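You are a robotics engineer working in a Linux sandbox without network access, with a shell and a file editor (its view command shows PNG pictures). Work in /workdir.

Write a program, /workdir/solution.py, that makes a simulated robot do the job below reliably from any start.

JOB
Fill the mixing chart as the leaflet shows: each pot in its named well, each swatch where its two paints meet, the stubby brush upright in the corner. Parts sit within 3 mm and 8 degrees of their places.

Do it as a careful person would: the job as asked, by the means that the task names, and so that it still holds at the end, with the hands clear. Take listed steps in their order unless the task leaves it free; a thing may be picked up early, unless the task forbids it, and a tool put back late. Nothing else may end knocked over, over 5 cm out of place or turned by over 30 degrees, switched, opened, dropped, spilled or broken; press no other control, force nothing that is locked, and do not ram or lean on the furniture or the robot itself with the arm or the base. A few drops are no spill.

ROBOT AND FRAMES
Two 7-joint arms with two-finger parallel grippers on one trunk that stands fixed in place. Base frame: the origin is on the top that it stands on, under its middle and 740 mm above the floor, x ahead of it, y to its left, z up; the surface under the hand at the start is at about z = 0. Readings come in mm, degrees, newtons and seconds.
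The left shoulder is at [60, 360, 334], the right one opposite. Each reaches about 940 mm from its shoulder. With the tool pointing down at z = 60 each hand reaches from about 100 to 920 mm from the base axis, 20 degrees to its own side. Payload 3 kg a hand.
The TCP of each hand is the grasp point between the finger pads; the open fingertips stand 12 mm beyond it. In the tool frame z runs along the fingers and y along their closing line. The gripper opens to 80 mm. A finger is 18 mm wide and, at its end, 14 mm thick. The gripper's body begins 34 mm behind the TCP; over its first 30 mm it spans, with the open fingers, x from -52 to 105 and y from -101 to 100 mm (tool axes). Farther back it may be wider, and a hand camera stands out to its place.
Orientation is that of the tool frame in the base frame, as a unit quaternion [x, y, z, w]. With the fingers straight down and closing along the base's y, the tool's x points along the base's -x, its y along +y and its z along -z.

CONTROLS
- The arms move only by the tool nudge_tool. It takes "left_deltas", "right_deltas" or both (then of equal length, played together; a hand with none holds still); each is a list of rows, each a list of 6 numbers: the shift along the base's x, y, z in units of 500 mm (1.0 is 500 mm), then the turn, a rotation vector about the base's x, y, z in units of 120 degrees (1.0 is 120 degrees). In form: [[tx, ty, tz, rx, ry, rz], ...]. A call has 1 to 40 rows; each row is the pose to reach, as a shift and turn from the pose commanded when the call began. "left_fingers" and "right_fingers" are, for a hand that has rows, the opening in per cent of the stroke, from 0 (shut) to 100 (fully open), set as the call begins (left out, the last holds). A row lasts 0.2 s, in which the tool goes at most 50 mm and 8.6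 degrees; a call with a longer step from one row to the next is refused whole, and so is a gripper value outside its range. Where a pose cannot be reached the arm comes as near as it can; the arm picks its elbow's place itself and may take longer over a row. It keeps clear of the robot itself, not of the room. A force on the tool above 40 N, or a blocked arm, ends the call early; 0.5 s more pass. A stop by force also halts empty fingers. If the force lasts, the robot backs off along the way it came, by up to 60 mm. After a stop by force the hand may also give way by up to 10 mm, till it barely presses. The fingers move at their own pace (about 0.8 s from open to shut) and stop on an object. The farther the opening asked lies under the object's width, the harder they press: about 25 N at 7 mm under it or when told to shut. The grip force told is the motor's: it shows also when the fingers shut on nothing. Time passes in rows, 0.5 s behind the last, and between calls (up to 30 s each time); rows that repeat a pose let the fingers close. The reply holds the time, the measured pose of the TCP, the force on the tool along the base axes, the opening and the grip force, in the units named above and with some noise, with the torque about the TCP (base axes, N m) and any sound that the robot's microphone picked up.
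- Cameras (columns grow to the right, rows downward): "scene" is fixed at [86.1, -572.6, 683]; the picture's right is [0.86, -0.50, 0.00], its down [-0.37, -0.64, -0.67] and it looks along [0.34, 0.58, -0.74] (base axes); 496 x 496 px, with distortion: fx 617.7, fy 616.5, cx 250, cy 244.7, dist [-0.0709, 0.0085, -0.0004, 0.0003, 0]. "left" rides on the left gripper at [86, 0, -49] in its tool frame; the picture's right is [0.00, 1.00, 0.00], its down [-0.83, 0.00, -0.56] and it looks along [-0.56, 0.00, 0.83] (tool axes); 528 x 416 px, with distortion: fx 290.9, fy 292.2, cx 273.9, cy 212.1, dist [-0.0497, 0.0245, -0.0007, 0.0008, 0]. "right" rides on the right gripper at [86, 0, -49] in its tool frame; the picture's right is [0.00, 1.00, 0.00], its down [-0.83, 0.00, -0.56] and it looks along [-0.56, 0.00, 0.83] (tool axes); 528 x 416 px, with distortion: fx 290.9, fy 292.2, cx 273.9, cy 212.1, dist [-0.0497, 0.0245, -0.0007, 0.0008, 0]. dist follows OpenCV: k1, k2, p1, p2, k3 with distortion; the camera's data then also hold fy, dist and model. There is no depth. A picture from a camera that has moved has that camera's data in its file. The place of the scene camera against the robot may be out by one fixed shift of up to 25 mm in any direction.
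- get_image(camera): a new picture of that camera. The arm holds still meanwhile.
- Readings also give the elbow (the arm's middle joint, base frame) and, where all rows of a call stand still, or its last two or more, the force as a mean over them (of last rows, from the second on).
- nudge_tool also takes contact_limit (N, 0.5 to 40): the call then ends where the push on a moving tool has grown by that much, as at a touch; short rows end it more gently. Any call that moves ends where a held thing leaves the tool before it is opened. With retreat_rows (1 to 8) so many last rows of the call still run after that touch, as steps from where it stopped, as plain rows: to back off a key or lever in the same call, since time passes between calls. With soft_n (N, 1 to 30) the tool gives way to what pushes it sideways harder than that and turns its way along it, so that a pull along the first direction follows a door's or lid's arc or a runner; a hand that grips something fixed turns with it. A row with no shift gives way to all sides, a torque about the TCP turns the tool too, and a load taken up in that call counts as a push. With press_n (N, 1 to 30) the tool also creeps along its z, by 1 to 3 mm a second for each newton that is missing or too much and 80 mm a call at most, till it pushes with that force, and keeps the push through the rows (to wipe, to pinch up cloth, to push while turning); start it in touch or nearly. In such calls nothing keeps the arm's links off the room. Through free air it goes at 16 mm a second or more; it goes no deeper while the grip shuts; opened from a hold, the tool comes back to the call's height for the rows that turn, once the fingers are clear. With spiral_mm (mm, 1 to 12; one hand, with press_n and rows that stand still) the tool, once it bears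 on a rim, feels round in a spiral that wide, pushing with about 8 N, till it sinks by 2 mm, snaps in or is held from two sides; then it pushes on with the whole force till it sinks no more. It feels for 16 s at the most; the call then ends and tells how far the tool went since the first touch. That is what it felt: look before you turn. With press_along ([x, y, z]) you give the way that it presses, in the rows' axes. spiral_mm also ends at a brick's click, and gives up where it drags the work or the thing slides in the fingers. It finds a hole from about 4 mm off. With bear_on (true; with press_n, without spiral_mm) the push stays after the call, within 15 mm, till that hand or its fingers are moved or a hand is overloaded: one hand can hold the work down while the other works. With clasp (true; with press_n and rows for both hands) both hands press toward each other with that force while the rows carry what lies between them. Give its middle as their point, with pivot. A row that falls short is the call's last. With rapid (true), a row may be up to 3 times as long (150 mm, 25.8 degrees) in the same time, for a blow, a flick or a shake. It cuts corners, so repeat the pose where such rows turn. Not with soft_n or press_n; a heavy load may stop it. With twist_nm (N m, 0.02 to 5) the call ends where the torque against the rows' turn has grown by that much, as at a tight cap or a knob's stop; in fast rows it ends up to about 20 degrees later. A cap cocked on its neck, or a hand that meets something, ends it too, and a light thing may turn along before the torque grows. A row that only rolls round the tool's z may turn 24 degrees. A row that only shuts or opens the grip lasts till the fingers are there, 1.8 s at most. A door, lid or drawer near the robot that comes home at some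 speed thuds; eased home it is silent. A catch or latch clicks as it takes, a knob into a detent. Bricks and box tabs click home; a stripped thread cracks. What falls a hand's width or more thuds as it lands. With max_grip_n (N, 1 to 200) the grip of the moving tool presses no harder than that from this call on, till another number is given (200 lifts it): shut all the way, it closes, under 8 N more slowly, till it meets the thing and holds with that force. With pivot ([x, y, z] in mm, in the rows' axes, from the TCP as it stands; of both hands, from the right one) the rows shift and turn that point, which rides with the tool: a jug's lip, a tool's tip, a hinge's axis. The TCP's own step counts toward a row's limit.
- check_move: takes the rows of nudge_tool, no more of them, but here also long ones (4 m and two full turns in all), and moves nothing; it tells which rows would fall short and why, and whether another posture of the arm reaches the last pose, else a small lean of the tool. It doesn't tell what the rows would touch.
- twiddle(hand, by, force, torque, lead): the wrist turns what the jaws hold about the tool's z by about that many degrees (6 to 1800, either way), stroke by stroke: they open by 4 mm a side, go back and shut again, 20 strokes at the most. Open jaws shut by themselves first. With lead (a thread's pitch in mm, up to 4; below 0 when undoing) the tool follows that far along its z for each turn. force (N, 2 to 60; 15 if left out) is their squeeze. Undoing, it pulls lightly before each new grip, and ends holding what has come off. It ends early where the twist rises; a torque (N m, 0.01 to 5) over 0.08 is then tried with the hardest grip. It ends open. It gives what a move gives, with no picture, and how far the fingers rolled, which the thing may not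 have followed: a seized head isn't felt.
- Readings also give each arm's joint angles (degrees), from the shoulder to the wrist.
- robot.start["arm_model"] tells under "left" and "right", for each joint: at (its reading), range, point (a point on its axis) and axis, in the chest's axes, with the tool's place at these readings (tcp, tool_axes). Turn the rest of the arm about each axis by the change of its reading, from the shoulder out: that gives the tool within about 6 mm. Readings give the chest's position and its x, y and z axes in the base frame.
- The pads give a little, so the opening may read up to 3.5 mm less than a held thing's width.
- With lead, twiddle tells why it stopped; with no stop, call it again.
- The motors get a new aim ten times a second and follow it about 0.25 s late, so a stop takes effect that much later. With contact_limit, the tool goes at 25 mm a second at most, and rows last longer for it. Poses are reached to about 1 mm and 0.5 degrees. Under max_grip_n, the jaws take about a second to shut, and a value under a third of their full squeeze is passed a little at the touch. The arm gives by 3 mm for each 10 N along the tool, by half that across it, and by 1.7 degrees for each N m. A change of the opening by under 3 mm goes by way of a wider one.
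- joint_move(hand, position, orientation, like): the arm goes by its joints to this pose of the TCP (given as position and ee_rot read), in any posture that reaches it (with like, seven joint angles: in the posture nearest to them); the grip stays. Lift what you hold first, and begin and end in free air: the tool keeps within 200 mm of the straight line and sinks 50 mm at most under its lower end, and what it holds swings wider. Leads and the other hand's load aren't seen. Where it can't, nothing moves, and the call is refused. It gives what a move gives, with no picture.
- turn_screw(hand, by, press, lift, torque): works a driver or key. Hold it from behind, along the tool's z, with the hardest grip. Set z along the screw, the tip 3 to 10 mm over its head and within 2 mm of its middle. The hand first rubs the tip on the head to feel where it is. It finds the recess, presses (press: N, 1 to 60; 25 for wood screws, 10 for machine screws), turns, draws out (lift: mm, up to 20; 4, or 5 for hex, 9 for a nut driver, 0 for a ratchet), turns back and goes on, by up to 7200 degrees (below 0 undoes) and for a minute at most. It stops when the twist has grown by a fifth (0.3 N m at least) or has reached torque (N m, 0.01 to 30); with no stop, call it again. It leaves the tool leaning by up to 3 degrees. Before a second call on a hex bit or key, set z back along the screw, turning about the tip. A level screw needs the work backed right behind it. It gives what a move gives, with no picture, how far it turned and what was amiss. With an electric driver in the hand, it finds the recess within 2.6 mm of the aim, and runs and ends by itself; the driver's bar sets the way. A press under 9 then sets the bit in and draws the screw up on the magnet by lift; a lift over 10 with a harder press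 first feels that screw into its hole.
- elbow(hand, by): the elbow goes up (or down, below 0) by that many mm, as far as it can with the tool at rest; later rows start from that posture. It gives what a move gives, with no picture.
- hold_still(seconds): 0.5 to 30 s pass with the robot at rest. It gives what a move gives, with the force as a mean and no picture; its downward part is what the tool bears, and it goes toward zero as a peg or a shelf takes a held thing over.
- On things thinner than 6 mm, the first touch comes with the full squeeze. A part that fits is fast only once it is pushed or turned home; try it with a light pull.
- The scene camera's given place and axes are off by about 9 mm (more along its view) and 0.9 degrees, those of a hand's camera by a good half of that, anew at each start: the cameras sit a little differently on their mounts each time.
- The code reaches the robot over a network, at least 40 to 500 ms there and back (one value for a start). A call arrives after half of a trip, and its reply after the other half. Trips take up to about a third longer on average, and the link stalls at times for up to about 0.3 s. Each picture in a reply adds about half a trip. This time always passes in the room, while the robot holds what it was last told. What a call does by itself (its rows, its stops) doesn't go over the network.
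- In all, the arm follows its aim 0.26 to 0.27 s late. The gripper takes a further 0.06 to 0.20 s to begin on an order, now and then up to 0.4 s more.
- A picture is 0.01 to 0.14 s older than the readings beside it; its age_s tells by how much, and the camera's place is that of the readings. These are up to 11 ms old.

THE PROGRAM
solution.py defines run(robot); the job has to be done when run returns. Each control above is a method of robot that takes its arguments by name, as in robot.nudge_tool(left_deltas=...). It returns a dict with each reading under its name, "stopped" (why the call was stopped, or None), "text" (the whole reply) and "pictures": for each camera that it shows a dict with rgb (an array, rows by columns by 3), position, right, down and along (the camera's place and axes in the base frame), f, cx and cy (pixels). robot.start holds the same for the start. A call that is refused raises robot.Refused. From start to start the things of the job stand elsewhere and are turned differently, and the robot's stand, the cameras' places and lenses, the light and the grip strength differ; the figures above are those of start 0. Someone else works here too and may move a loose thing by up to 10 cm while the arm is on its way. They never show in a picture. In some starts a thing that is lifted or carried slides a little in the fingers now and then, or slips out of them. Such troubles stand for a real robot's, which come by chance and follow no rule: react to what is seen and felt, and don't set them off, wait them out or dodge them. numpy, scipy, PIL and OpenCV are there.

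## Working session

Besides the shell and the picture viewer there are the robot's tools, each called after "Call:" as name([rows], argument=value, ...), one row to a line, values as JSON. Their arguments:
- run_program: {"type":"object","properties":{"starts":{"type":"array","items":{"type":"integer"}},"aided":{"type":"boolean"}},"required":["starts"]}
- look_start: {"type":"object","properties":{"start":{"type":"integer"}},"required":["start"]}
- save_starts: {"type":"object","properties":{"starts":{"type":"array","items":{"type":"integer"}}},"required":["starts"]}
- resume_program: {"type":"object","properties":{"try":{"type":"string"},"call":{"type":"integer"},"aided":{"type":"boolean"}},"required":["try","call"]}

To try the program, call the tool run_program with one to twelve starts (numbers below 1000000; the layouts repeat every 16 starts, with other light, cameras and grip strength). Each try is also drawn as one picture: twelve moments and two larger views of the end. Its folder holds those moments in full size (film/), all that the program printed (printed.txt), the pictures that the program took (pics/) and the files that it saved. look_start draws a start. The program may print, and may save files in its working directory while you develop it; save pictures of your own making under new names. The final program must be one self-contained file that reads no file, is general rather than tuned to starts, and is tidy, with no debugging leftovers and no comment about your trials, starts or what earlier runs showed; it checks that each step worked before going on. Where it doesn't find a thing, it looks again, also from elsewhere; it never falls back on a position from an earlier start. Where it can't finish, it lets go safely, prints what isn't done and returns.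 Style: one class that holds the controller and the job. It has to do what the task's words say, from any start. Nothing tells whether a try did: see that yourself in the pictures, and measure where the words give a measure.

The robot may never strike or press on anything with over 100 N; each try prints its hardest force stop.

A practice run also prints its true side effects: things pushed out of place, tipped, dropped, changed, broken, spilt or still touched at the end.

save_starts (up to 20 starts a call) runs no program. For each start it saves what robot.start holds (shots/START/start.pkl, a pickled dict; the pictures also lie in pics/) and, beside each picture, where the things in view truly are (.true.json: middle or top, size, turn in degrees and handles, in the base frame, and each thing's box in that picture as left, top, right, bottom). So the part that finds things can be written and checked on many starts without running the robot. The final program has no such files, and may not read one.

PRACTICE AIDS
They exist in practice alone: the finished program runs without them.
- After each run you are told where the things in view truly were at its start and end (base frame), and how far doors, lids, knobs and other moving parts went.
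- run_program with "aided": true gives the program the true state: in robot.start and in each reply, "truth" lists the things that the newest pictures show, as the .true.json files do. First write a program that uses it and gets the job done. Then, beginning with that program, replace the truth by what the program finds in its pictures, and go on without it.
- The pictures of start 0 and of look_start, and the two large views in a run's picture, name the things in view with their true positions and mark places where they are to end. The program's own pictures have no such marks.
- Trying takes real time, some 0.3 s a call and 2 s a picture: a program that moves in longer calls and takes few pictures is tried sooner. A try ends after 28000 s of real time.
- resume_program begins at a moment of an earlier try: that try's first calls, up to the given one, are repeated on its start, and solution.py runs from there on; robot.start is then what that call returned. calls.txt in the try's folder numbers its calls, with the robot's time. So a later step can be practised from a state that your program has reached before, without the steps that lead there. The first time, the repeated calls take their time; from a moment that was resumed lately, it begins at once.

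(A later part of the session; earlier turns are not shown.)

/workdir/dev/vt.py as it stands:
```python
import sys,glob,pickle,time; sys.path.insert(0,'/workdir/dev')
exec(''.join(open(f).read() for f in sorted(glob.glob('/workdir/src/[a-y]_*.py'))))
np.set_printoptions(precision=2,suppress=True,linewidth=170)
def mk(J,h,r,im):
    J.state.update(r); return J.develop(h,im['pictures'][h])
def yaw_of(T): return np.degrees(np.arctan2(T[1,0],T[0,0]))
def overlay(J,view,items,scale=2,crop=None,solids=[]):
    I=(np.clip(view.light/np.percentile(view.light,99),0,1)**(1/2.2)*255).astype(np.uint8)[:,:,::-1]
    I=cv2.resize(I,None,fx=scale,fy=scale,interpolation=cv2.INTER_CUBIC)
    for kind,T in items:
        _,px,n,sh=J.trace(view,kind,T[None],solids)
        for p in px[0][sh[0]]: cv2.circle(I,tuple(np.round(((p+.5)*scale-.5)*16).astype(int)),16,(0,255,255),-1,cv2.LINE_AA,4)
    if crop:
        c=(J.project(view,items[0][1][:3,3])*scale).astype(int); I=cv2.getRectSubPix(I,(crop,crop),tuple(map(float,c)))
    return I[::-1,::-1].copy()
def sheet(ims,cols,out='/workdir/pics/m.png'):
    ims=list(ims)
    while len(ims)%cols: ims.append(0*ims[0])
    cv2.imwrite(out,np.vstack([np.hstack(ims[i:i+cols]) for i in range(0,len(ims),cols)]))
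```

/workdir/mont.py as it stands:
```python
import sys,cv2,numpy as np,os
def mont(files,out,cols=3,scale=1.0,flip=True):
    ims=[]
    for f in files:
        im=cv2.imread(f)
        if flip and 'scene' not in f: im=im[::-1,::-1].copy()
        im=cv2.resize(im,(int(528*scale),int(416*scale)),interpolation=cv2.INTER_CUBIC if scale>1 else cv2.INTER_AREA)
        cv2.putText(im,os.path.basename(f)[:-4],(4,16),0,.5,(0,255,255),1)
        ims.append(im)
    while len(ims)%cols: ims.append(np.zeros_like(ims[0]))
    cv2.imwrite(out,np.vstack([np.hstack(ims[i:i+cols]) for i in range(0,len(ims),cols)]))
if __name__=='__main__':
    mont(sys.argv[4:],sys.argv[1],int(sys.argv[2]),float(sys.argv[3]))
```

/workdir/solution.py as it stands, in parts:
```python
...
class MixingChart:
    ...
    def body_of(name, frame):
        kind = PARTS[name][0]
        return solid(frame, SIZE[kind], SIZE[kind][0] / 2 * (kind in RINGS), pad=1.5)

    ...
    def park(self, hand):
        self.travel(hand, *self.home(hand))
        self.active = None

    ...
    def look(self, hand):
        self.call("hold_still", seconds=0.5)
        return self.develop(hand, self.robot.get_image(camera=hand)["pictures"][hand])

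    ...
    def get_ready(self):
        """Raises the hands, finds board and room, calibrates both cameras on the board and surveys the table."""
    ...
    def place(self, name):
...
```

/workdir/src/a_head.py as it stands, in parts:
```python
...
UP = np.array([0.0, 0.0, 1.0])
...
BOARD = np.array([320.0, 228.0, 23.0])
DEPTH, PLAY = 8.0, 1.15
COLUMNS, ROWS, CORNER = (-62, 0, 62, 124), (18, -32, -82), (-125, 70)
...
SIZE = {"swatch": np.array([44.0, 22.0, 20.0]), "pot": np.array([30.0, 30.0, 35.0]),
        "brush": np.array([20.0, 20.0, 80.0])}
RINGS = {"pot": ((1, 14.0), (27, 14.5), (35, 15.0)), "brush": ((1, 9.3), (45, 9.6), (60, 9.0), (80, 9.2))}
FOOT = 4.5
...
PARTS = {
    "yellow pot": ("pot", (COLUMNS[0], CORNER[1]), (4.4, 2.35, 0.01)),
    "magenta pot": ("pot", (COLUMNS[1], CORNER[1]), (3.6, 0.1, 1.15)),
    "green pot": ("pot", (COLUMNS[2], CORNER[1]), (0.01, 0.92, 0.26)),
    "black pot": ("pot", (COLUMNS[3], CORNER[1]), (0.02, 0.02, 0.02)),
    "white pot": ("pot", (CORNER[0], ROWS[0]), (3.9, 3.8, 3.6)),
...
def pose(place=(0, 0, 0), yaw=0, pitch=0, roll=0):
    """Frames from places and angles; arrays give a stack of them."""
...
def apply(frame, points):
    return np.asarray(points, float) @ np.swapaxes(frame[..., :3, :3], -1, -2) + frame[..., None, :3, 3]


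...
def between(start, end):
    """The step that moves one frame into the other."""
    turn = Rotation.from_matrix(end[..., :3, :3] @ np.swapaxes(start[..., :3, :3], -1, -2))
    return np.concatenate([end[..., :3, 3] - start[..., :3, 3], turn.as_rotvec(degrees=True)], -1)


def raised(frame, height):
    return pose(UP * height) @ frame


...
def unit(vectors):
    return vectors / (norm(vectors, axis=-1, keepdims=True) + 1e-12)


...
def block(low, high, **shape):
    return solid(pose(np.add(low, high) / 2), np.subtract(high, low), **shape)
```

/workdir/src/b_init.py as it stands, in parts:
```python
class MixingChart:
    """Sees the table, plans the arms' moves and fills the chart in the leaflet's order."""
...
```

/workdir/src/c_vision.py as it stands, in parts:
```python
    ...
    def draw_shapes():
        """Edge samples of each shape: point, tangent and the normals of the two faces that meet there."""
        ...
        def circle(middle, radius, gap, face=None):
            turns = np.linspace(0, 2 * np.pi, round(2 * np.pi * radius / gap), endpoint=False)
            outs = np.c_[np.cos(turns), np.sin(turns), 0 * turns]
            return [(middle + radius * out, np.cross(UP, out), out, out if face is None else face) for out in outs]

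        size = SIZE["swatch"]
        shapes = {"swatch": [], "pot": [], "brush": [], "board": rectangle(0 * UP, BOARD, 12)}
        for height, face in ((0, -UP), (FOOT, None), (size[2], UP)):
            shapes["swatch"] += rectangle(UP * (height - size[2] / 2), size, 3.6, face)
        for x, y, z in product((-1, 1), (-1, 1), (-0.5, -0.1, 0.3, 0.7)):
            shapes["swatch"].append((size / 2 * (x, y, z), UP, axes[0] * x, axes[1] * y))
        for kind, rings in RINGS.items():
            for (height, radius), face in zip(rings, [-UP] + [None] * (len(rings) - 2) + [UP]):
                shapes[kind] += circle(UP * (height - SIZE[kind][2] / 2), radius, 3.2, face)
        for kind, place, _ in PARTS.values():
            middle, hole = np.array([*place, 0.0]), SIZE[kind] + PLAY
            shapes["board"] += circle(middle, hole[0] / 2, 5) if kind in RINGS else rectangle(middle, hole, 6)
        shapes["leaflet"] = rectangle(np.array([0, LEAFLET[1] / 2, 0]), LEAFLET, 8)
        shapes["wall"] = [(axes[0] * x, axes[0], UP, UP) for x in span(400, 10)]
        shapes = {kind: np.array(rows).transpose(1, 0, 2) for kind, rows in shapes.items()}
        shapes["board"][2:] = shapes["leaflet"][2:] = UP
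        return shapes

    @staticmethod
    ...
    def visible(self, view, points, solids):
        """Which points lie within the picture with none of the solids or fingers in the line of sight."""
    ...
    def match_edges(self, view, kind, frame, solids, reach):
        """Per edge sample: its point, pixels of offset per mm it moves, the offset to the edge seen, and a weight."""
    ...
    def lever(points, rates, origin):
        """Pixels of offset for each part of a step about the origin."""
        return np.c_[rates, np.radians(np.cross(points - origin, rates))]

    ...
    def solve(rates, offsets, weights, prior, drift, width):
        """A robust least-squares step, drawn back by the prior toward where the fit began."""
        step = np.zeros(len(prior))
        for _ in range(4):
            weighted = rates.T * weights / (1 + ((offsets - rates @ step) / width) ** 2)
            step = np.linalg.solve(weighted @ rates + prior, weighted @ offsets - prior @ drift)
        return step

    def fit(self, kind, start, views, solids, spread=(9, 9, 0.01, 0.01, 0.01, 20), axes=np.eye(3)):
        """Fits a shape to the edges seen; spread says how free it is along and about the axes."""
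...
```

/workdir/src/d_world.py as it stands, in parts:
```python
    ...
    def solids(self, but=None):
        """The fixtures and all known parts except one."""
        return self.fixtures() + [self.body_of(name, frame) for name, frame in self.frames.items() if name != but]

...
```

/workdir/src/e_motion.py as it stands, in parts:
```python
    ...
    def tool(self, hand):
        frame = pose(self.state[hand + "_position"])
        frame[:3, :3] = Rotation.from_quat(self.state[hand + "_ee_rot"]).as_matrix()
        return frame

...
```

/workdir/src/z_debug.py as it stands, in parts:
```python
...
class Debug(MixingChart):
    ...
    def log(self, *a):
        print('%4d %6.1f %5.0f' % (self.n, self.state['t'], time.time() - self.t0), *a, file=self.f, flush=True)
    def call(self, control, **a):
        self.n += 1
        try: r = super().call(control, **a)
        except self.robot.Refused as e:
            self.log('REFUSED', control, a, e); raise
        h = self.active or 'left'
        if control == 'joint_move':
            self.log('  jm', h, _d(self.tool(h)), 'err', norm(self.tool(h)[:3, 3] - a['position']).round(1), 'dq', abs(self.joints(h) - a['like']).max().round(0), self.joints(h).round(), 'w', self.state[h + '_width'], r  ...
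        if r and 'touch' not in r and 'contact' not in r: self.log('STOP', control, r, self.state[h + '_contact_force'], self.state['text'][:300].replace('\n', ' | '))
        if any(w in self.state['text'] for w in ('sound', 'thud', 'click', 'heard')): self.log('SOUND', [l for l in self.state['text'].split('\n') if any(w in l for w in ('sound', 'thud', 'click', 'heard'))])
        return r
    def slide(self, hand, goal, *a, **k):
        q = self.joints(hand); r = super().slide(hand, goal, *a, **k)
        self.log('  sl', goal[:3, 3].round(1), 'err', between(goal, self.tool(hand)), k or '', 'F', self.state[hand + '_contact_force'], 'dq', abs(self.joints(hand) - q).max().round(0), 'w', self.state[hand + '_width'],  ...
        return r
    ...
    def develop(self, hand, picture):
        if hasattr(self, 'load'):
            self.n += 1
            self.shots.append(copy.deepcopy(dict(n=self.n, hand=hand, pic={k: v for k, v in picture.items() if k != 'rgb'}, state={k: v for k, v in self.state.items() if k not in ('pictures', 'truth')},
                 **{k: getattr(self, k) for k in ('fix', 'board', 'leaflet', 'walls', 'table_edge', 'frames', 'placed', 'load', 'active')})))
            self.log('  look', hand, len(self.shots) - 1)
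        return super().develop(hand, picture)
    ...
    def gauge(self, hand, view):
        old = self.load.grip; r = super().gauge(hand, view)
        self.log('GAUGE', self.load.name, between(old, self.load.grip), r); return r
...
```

View /workdir/runs/011_start0/film.png

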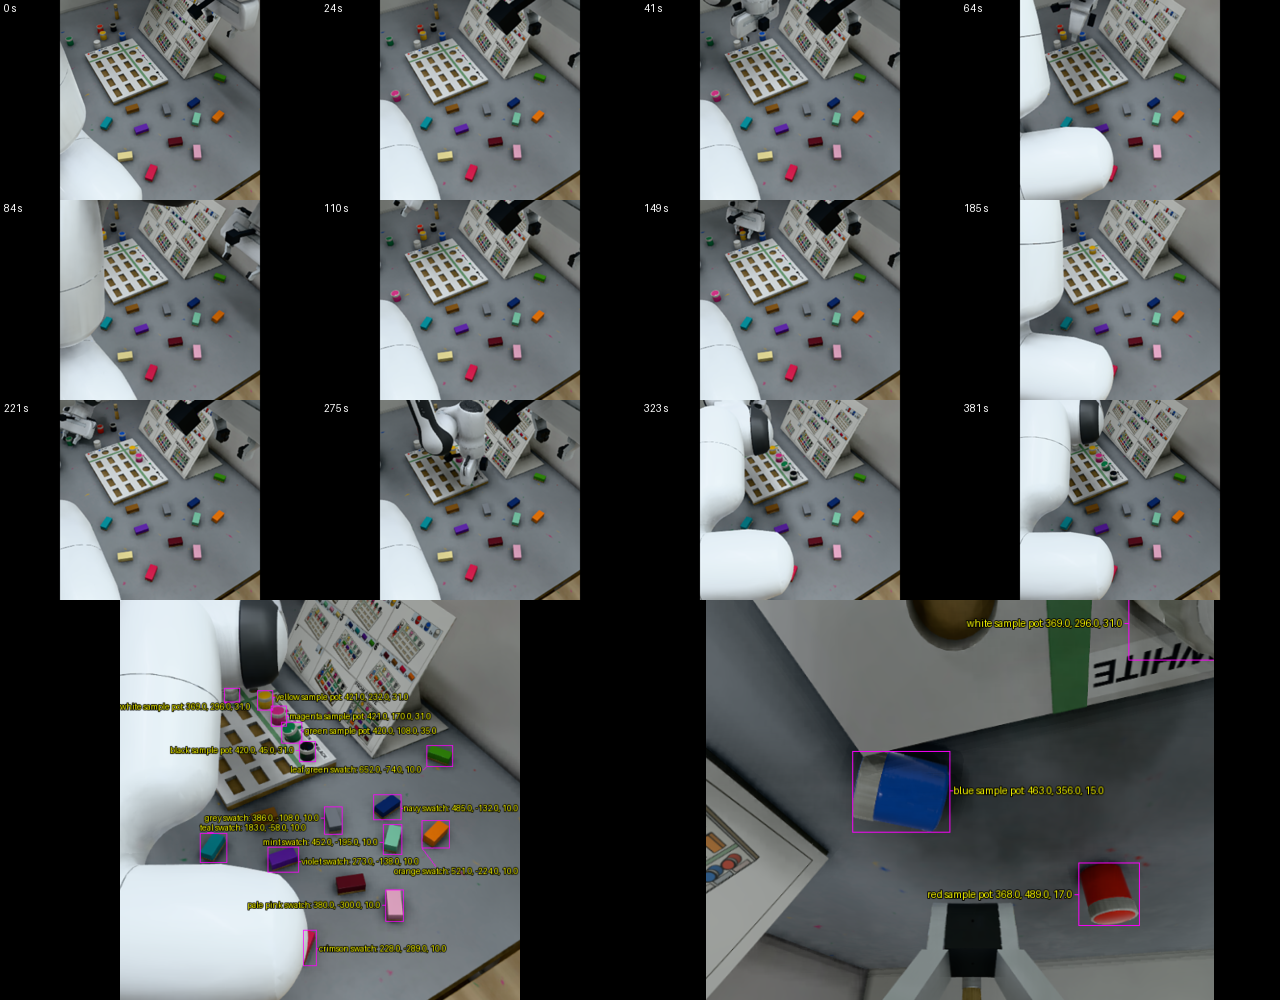

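```bash
cd /workdir && cat runs/011_start0/printed.txt | cut -c1-600; sed -n 140,158p runs/011_start0/calls.txt | cut -c1-200; ls runs/011_start0/pics | tr '\n' ' '; python3 mont.py pics/m.png 3 0.85 runs/011_start0/pics/{083_left,092_left,118_right,137_left,145_left,172_left}.png
```

```text
CRASH     raise RuntimeError(f"stopped on the way: {self.state['stopped']}")
RuntimeError: stopped on the way: stopped (right hand): the held thing left the tool; the commanded pose is now the measured one

placed 5 calls 250 t 380.8 real 280 ['seek white pot']
140 222.6 s nudge_tool
141 223.9 s nudge_tool
142 226.0 s joint_move
143 228.5 s joint_move
144 229.7 s hold_still
145 229.8 s get_image
146 232.0 s nudge_tool
147 232.9 s nudge_tool
148 233.8 s nudge_tool
149 234.7 s nudge_tool
150 235.5 s nudge_tool
151 236.4 s nudge_tool
152 237.3 s nudge_tool
153 238.2 s nudge_tool
154 239.0 s nudge_tool
155 240.1 s nudge_tool
156 241.8 s nudge_tool
157 243.1 s nudge_tool
158 246.2 s joint_move
000_left.json 000_left.png 000_right.json 000_right.png 000_scene.json 000_scene.png 006_right.json 006_right.png 010_right.json 010_right.png 014_right.json 014_right.png 020_left.json 020_left.png 025_left.json 025_left.png 029_left.json 029_left.png 033_left.json 033_left.png 037_left.json 037_left.png 042_left.json 042_left.png 049_right.json 049_right.png 054_right.json 054_right.png 058_right.json 058_right.png 062_right.json 062_right.png 065_right.json 065_right.png 069_right.json 069_right.png 073_right.json 073_right.png 078_right.json 078_right.png 081_right.json 081_right.png 087_left.json 087_left.png 091_left.json 091_left.png 094_left.json 094_left.png 098_left.json 098_left.png 103_left.json 103_left.png 113_left.json 113_left.png 135_right.json 135_right.png 143_right.json 143_right.png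 164_left.json 164_left.png 173_left.json 173_left.png 192_left.json 192_left.png 203_left.json 203_left.png 225_right.json 225_right.png 233_left.json 233_left.png 242_right.json 242_right.png 252_right.json 252_right.png 279_right.json 279_right.png [ WARN:0@0.014] global loadsave.cpp:275 findDecoder imread_('runs/011_start0/pics/083_left.png'): can't open/read file: check file path/integrity
Traceback (most recent call last):
  File "/workdir/mont.py", line 13, in <module>
    mont(sys.argv[4:],sys.argv[1],int(sys.argv[2]),float(sys.argv[3]))
    ~~~~^^^^^^^^^^^^^^^^^^^^^^^^^^^^^^^^^^^^^^^^^^^^^^^^^^^^^^^^^^^^^^
  File "/workdir/mont.py", line 6, in mont
    if flip and 'scene' not in f: im=im[::-1,::-1].copy()
                                     ~~^^^^^^^^^^^
TypeError: 'NoneType' object is not subscriptable
```

View /workdir/pics/m.png

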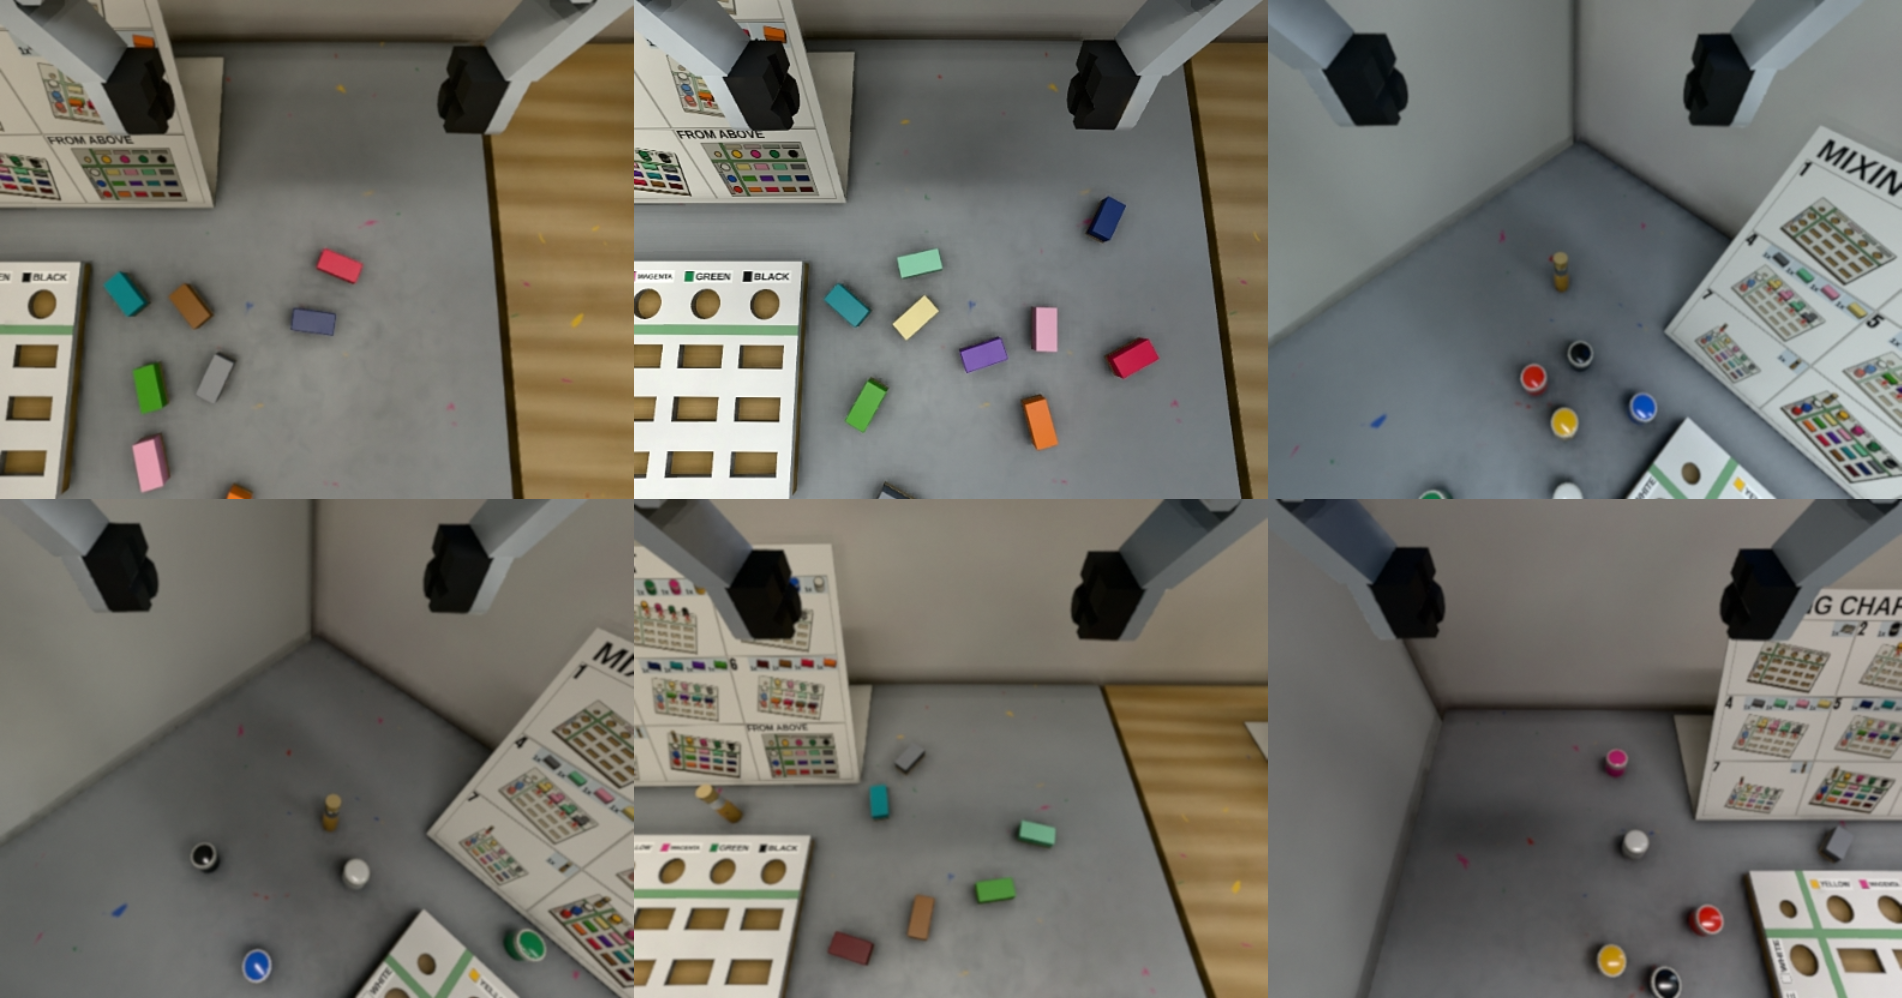

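```bash
cd /workdir && cat >> dev/vt.py <<'EOF'
def shots_of(run):
    """(shot metadata, picture) pairs of a debug run"""
    import os,json
    S=pickle.load(open(f'/workdir/runs/{run}/shots.pkl','rb'))
    files=sorted(glob.glob(f'/workdir/runs/{run}/pics/*_left.png')+glob.glob(f'/workdir/runs/{run}/pics/*_right.png'),key=lambda f:int(os.path.basename(f).split('_')[0]))
    files=[f for f in files if not os.path.basename(f).startswith('000')]
    if len(files)!=len(S): print('MISMATCH',len(files),len(S))
    for s,f in zip(S,files):
        s['file']=f; s['pic']=dict(s['pic'],rgb=cv2.imread(f)[:,:,::-1].copy())
    return S
def revive(s,start=0):
    R=Record(start=pickle.load(open(f'/workdir/shots/{start}/start.pkl','rb')))
    J=MixingChart(R); J.state.update(s['state'])
    for k in ('fix','board','leaflet','walls','table_edge','frames','placed','load','active'):
        if k in s: setattr(J,k,s[k])
    return J,J.develop(s['hand'],s['pic'])
EOF
ls shots; cat > /tmp/a.py <<'EOF'
exec(open('/workdir/dev/vt.py').read())
S=shots_of('011_start0')
ims=[]
for i,s in enumerate(S):
    if s['load']:
        J,v=revive(s); J.gauge(s['hand'],v); n=J.load.name
        print(i,n,s['file'])
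        ims.append(overlay(J,v,[('pot',J.frames[n])],scale=3,crop=520))
        ims.append(overlay(J,v,[('pot',J.frames[n])],scale=3,crop=520,solids=[block((-1e4,)*3,(1e4,)*3)]))
sheet(ims[:8],4)
EOF
python3 /tmp/a.py
```

```text
0
1
10
11
12
13
14
15
2
3
4
5
6
7
8
9
23 yellow pot /workdir/runs/011_start0/pics/113_left.png
25 magenta pot /workdir/runs/011_start0/pics/143_right.png
27 green pot /workdir/runs/011_start0/pics/173_left.png
29 black pot /workdir/runs/011_start0/pics/203_left.png
33 white pot /workdir/runs/011_start0/pics/252_right.png
```

View /workdir/pics/m.png

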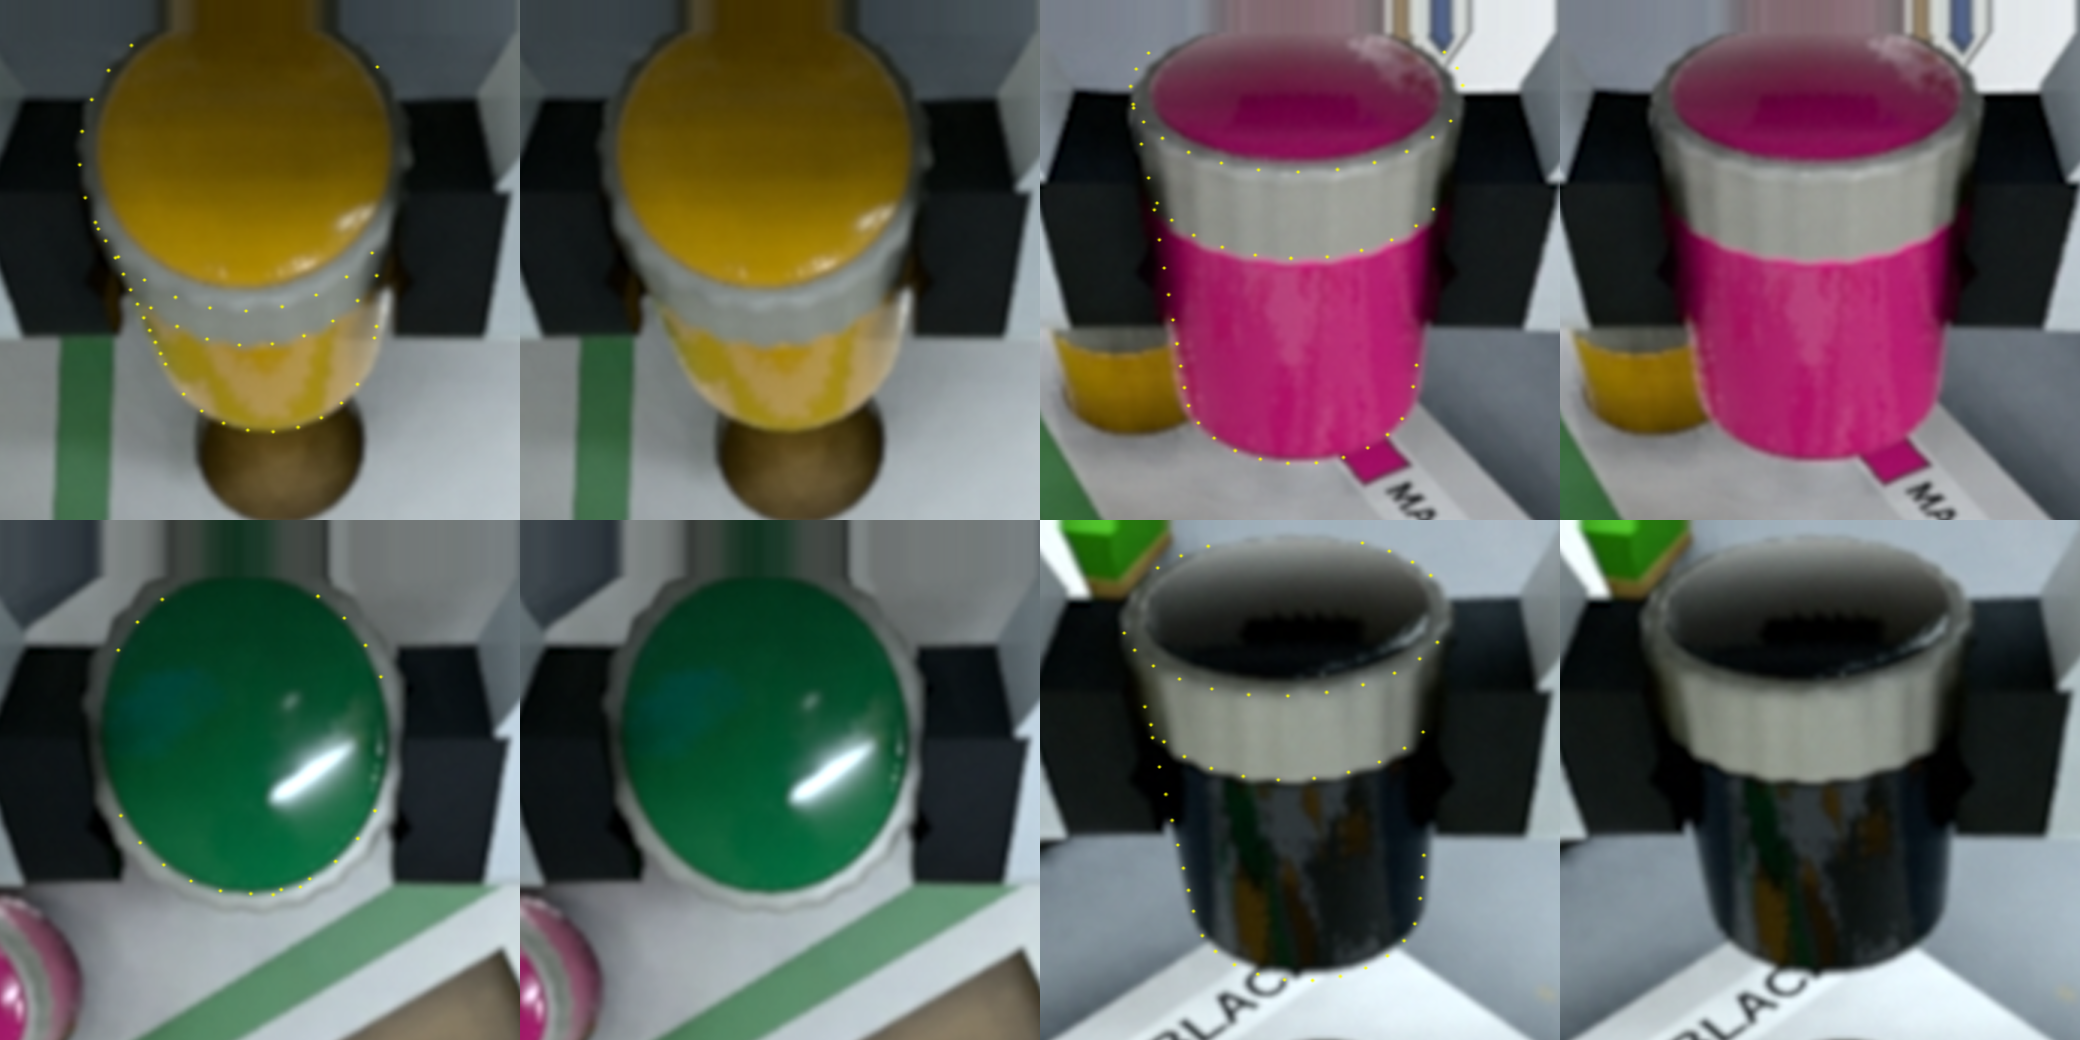

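```bash
cd /workdir && python3 - <<'EOF'
import re
p='src/a_head.py'; s=open(p).read()
s=s.replace('''RINGS = {"pot": ((1, 14.0), (27, 14.5), (35, 15.0)), "brush": ((1, 9.3), (45, 9.6), (60, 9.0), (80, 9.2))}''',
'''RINGS = {"pot": ((1, 13.8), (26.5, 14.5), (34.3, 14.8), (35, 13.0)),
         "brush": ((1, 9.3), (45, 9.6), (60, 9.0), (80, 9.2))}''')
open(p,'w').write(s)
p='src/c_vision.py'; s=open(p).read()
s=s.replace('''            for (height, radius), face in zip(rings, [-UP] + [None] * (len(rings) - 2) + [UP]):
                shapes[kind] += circle(UP * (height - SIZE[kind][2] / 2), radius, 3.2, face)
''','''            for height, radius in rings:
                face = -UP if height < 2 else UP if height > SIZE[kind][2] - 2 else None
                shapes[kind] += circle(UP * (height - SIZE[kind][2] / 2), radius, 3.2, face)
''')
s=s.replace('''        shapes["board"][2:] = shapes["leaflet"][2:] = UP
''','''        shapes["board"][2:] = shapes["leaflet"][2:] = UP
        shapes["pot"][2:, shapes["pot"][0, :, 2] == SIZE["pot"][2] / 2] = UP
''')
open(p,'w').write(s)
EOF
cat > /tmp/ring.py <<'EOF'
exec(open('/workdir/dev/vt.py').read())
kind=sys.argv[1]; data=[]
for run in sys.argv[2:]:
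    S=shots_of(run)
    for i,s in enumerate(S):
        if s['board'] is None or not s['frames']: continue
        J,v=revive(s)
        if s['load']:
            n=s['load'].name
            if PARTS[n][0]==kind: data.append([J,v,n,J.tool(s['hand'])@s['load'].grip,[],(2,1,1,.3,1,1),J.tool(s['hand'])[:3,:3]])
        else:
            for n,T in J.frames.items():
                if PARTS[n][0]==kind and n not in J.placed and norm(T[:3,3]-v.frame[:3,3])<230 and J.visible(v,T[None,:3,3],J.solids(n)).all():
                    data.append([J,v,n,T,J.solids(n),(9,9,.01,.01,.01,20),np.eye(3)])
print(len(data))
for it in range(6):
    shapes=MixingChart.draw_shapes(); R=np.array(RINGS[kind],float); m=len(R)
    H=np.eye(2*m)*.5; g=np.zeros(2*m); sups=[]
    for d in data:
        J,v,n,T,so,spread,axes=d; J.shapes=shapes
        F,sup=J.fit(kind,T,[v],so,spread,axes); sups.append(sup)
        if sup<.5: continue
        P,rates,off,w=J.match_edges(v,kind,F,so,.7)
        L=apply(inv(F),P); h=L[:,2]+SIZE[kind][2]/2; out=unit(L*(1,1,0))@F[:3,:3].T
        A=np.zeros((len(P),2*m))
        for k in range(m):
            on=abs(h-R[k,0])<1e-6
            limb=~(abs(h[:,None]-R[:,0])<1e-6).any(1)
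            A[:,2*k]=on*(rates@F[:3,2]); A[:,2*k+1]=(on+limb*np.interp(h,R[:,0],np.eye(m)[k]))*(rates*out).sum(1)
        B=J.lever(P,rates,F[:3,3]); turn=np.kron(np.eye(2),axes); prior=turn@np.diag(np.power(spread,-2.))@turn.T*4
        w=w/(1+(off/.8)**2)
        K=inv(B.T*w@B+prior); AB=A.T*w@B
        H+=A.T*w@A-AB@K@AB.T; g+=A.T*w@off-AB@K@(B.T*w@off)
    st=np.linalg.solve(H,g).reshape(m,2)
    if kind=='pot': st[-1,0]=0
    RINGS[kind]=tuple(map(tuple,(R+st).round(2).tolist())); print(RINGS[kind],np.mean(sups).round(3),np.sqrt(np.diag(inv(H))))
ims=[]
for d in data:
    J,v,n,T,so,spread,axes=d
    F,sup=J.fit(kind,T,[v],so,spread,axes)
    if len(so)==0: print(n,between(inv(J.tool(v.hand))@T,inv(J.tool(v.hand))@F),sup); ims.append(overlay(J,v,[(kind,F)],scale=2,crop=400))
for d in data[::3]:
    J,v,n,T,so,spread,axes=d
    if len(so): ims.append(overlay(J,v,[(kind,J.fit(kind,T,[v],so,spread,axes)[0])],scale=4,crop=400))
sheet(ims[:10],5)
EOF
python3 /tmp/ring.py pot 011_start0 011_start5
```

```text
22
((1.37, 14.07), (26.51, 14.59), (34.24, 14.85), (35.0, 13.19)) 0.792 [0.38 0.08 0.29 0.07 0.26 0.05 0.25 0.05]
((1.51, 14.35), (26.5, 14.77), (34.09, 14.94), (35.0, 13.33)) 0.803 [0.37 0.07 0.28 0.07 0.25 0.05 0.25 0.04]
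((1.73, 14.6), (26.65, 14.98), (34.03, 15.01), (35.0, 13.4)) 0.809 [0.36 0.07 0.28 0.07 0.25 0.05 0.25 0.04]
((1.93, 14.7), (26.78, 15.08), (34.04, 15.05), (35.0, 13.42)) 0.811 [0.36 0.06 0.28 0.07 0.25 0.05 0.25 0.04]
((2.15, 14.72), (26.93, 15.12), (34.17, 15.07), (35.0, 13.41)) 0.812 [0.35 0.06 0.28 0.06 0.25 0.05 0.25 0.04]
((2.35, 14.72), (27.05, 15.13), (34.32, 15.09), (35.0, 13.4)) 0.812 [0.35 0.06 0.27 0.06 0.25 0.05 0.24 0.04]
yellow pot [-1.04 -0.87 -0.6  -0.04 -0.18 -0.25] 0.8397537337409126
magenta pot [-0.62 -0.57  0.21 -0.08 -0.5  -0.01] 0.7404473248650046
green pot [-0.4  -0.48 -0.67 -0.    0.17 -0.07] 0.8671143110408339
black pot [-1.03 -0.38 -0.31  0.07 -0.72  0.01] 0.7145671060640518
white pot [-0.89 -0.57  0.39  0.04  0.17 -0.  ] 0.807595723470052
yellow pot [ 0.41  1.06 -0.6   0.12 -0.31  0.01] 0.7757962687631671
```

View /workdir/pics/m.png

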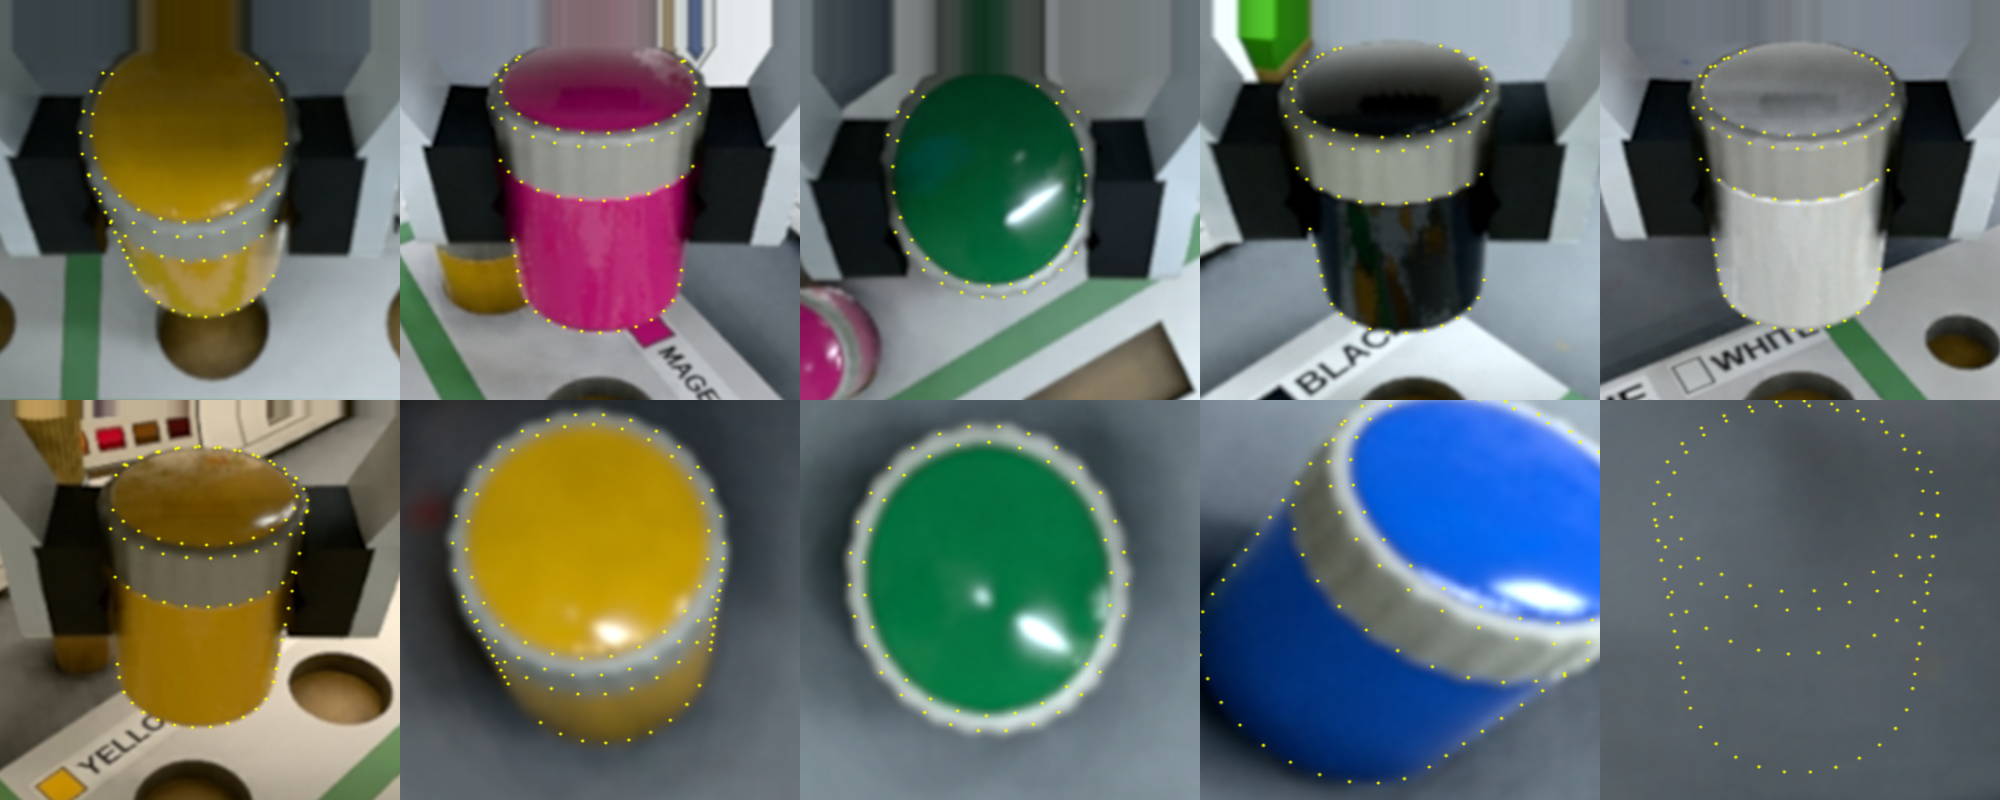

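```bash
cd /workdir && python3 - <<'EOF'
p='src/a_head.py'; s=open(p).read()
s=s.replace('((1, 13.8), (26.5, 14.5), (34.3, 14.8), (35, 13.0))','((1.8, 14.7), (26.8, 15.0), (34.1, 15.0), (35, 13.4))').replace('DEPTH, PLAY = 8.0, 1.15','DEPTH, PLAY = 9.0, 1.15')
open(p,'w').write(s)
EOF
cat > build.sh <<'EOF'
#!/bin/bash
cd /workdir/src; cat [a-y]_*.py z_${1:-debug}.py $2 > ../solution.py; python3 -m py_compile ../solution.py && wc -l ../solution.py
EOF
cat > /tmp/exp1.py <<'EOF'
class Exp(Debug):
    def insert(self, hand, goal, view):
        name, load = self.load.name, self.load
        parts = [self.body_of(*item) for item in self.frames.items()]
        board, support = self.fit("board", self.board, [view], parts, (5, 5, 1, 0.3, 0.3, 2))
        slot = board @ inv(self.board) @ goal.frame
        D = hand + '_deltas'
        for method in 'ABC':
            for dx, dy in ((0, 0), (1.2, 0), (0, 1.2), (-1.5, -1.5), (2.5, 0), (0, -2.5)):
                tool = slot @ pose((dx, dy, 0)) @ inv(self.load.grip)
                Debug.slide(self, hand, raised(tool, DEPTH + 5))
                r = self.slide(hand, raised(tool, -1.5), contact_limit=2.5)
                e0 = between(slot, self.frames[name]); t0 = self.state['t']; txt = ''
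                if e0[2] > 3:
                    if method == 'A':
                        self.slide(hand, raised(tool, DEPTH - 5), contact_limit=4)
                    if method == 'B':
                        self.call('nudge_tool', **{D: [[0] * 6] * 2}, press_n=3, spiral_mm=4, press_along=[0, 0, -1])
                        txt = self.state['text']
                    if method == 'C':
                        k = np.arange(1, 41); rad = 3.0 * np.sqrt(k / 40); ang = 2 * np.pi * rad / 0.9
                        rows = np.c_[rad * np.cos(ang), rad * np.sin(ang), np.zeros((40, 4))] / 500
                        self.call('nudge_tool', **{D: rows.tolist()}, press_n=2.5, soft_n=3, press_along=[0, 0, -1])
                    txt = [l for l in self.state['text'].split('\n') if ':' not in l[:22] or 'stop' in l]
                e1 = between(slot, self.frames[name]); F = self.state[hand + '_contact_force']
                self.log('EXP', name, method, dx, dy, 'touch', e0[:3], 'end', e1, 'F', F, 'dt', round(self.state['t'] - t0, 1), txt)
                self.slide(hand, raised(self.tool(hand), 14))
                self.slide(hand, raised(tool, 30))
                v = self.look(hand); self.gauge(hand, v)
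                self.fit("board", board, [v], [self.body_of(*item) for item in self.frames.items()], (5, 5, 1, 0.3, 0.3, 2))
        Debug.insert(self, hand, goal, view)
    def run(self):
        self.get_ready()
        for name in ('mint swatch', 'black pot', 'brush'): self.place(name)
        self.park(self.active)
Debug_ = Debug
def run(robot):
    J = Exp(robot)
    try: J.run()
    except Exception: J.log(traceback.format_exc()); print('CRASH', traceback.format_exc()[-200:])
    pickle.dump(J.shots, open('shots.pkl', 'wb'))
    print('placed', len(J.placed), 'calls', J.n, 't', J.state['t'], 'real', round(time.time() - J.t0), J.events)
EOF
sed -i "s/if r and 'touch' not in r and 'contact' not in r:/if r and 'as much as was asked' not in r:/; s/'w', self.state\[hand + '_width'\], r or '')/'w', self.state[hand + '_width'], (r or '')[:24])/" src/z_debug.py
./build.sh debug /tmp/exp1.py
```

```text
1140 ../solution.py
```

Call:
run_program(starts=[2], aided=true)

```text
start 2: the program ran to its end; ended at 1026 s after 633 calls; force stops 0; side effects: none; picture: runs/012_start2/film.png
truly, at the start (base frame, mm): yellow sample pot middle [167.0, 170.0, 17.0], turned -55.0 degrees; magenta sample pot middle [402.0, 275.0, 17.0], turned -177.0 degrees; green sample pot middle [234.0, 402.0, 17.0], turned -90.0 degrees; black sample pot middle [301.0, 383.0, 17.0], turned -154.0 degrees; white sample pot middle [146.0, 68.0, 17.0], turned -118.0 degrees; blue sample pot middle [341.0, 275.0, 17.0], turned -106.0 degrees; red sample pot middle [394.0, 431.0, 17.0], turned -146.0 degrees; cream swatch middle [611.0, -152.0, 10.0], turned -104.0 degrees; pale pink swatch middle [144.0, -227.0, 10.0], turned 86.0 degrees; mint swatch middle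 [332.0, -170.0, 10.0], turned 70.0 degrees; grey swatch middle [147.0, -117.0, 10.0], turned 89.0 degrees; leaf green swatch middle [453.0, -355.0, 10.0], turned 23.0 degrees; violet swatch middle [268.0, -261.0, 10.0], turned 116.0 degrees; teal swatch middle [531.0, -243.0, 10.0], turned 74.0 degrees; navy swatch middle [253.0, -139.0, 10.0], turned 128.0 degrees; orange swatch middle [440.0, -180.0, 10.0], turned 88.0 degrees
truly, at the end (base frame, mm): yellow sample pot middle [167.0, 170.0, 17.0], turned -55.0 degrees; magenta sample pot middle [402.0, 275.0, 17.0], turned -177.0 degrees; green sample pot middle [234.0, 402.0, 17.0], turned -90.0 degrees; black sample pot middle [415.0, -57.0, 35.0], turned -180.0 degrees; white sample pot middle [146.0, 68.0, 17.0], turned -118.0 degrees; blue sample pot middle [341.0, 275.0, 17.0], turned -106.0 degrees; red sample pot middle [394.0, 431.0, 17.0], turned -146.0 degrees; cream swatch middle [611.0, -152.0, 10.0], turned -104.0 degrees; pale pink swatch middle [144.0, -227.0, 10.0], turned 86.0 degrees; mint swatch middle [363.0, 6.0, 28.0], turned 90.0 degrees; grey swatch middle [147.0, -117.0, 10.0], turned 89.0 degrees; leaf green swatch middle [453.0, -355.0, 10.0], turned 23.0 degrees; violet swatch middle [268.0, -261.0, 10.0], turned 116.0 degrees; teal swatch middle [531.0, -243.0, 10.0], turned 74.0 degrees; navy swatch middle [253.0, -139.0, 10.0], turned 128.0 degrees; orange swatch middle [440.0, -180.0, 10.0], turned 88.0 degrees
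placed 3 calls 633 t 1025.6 real 837 ['seek mint swatch']
```

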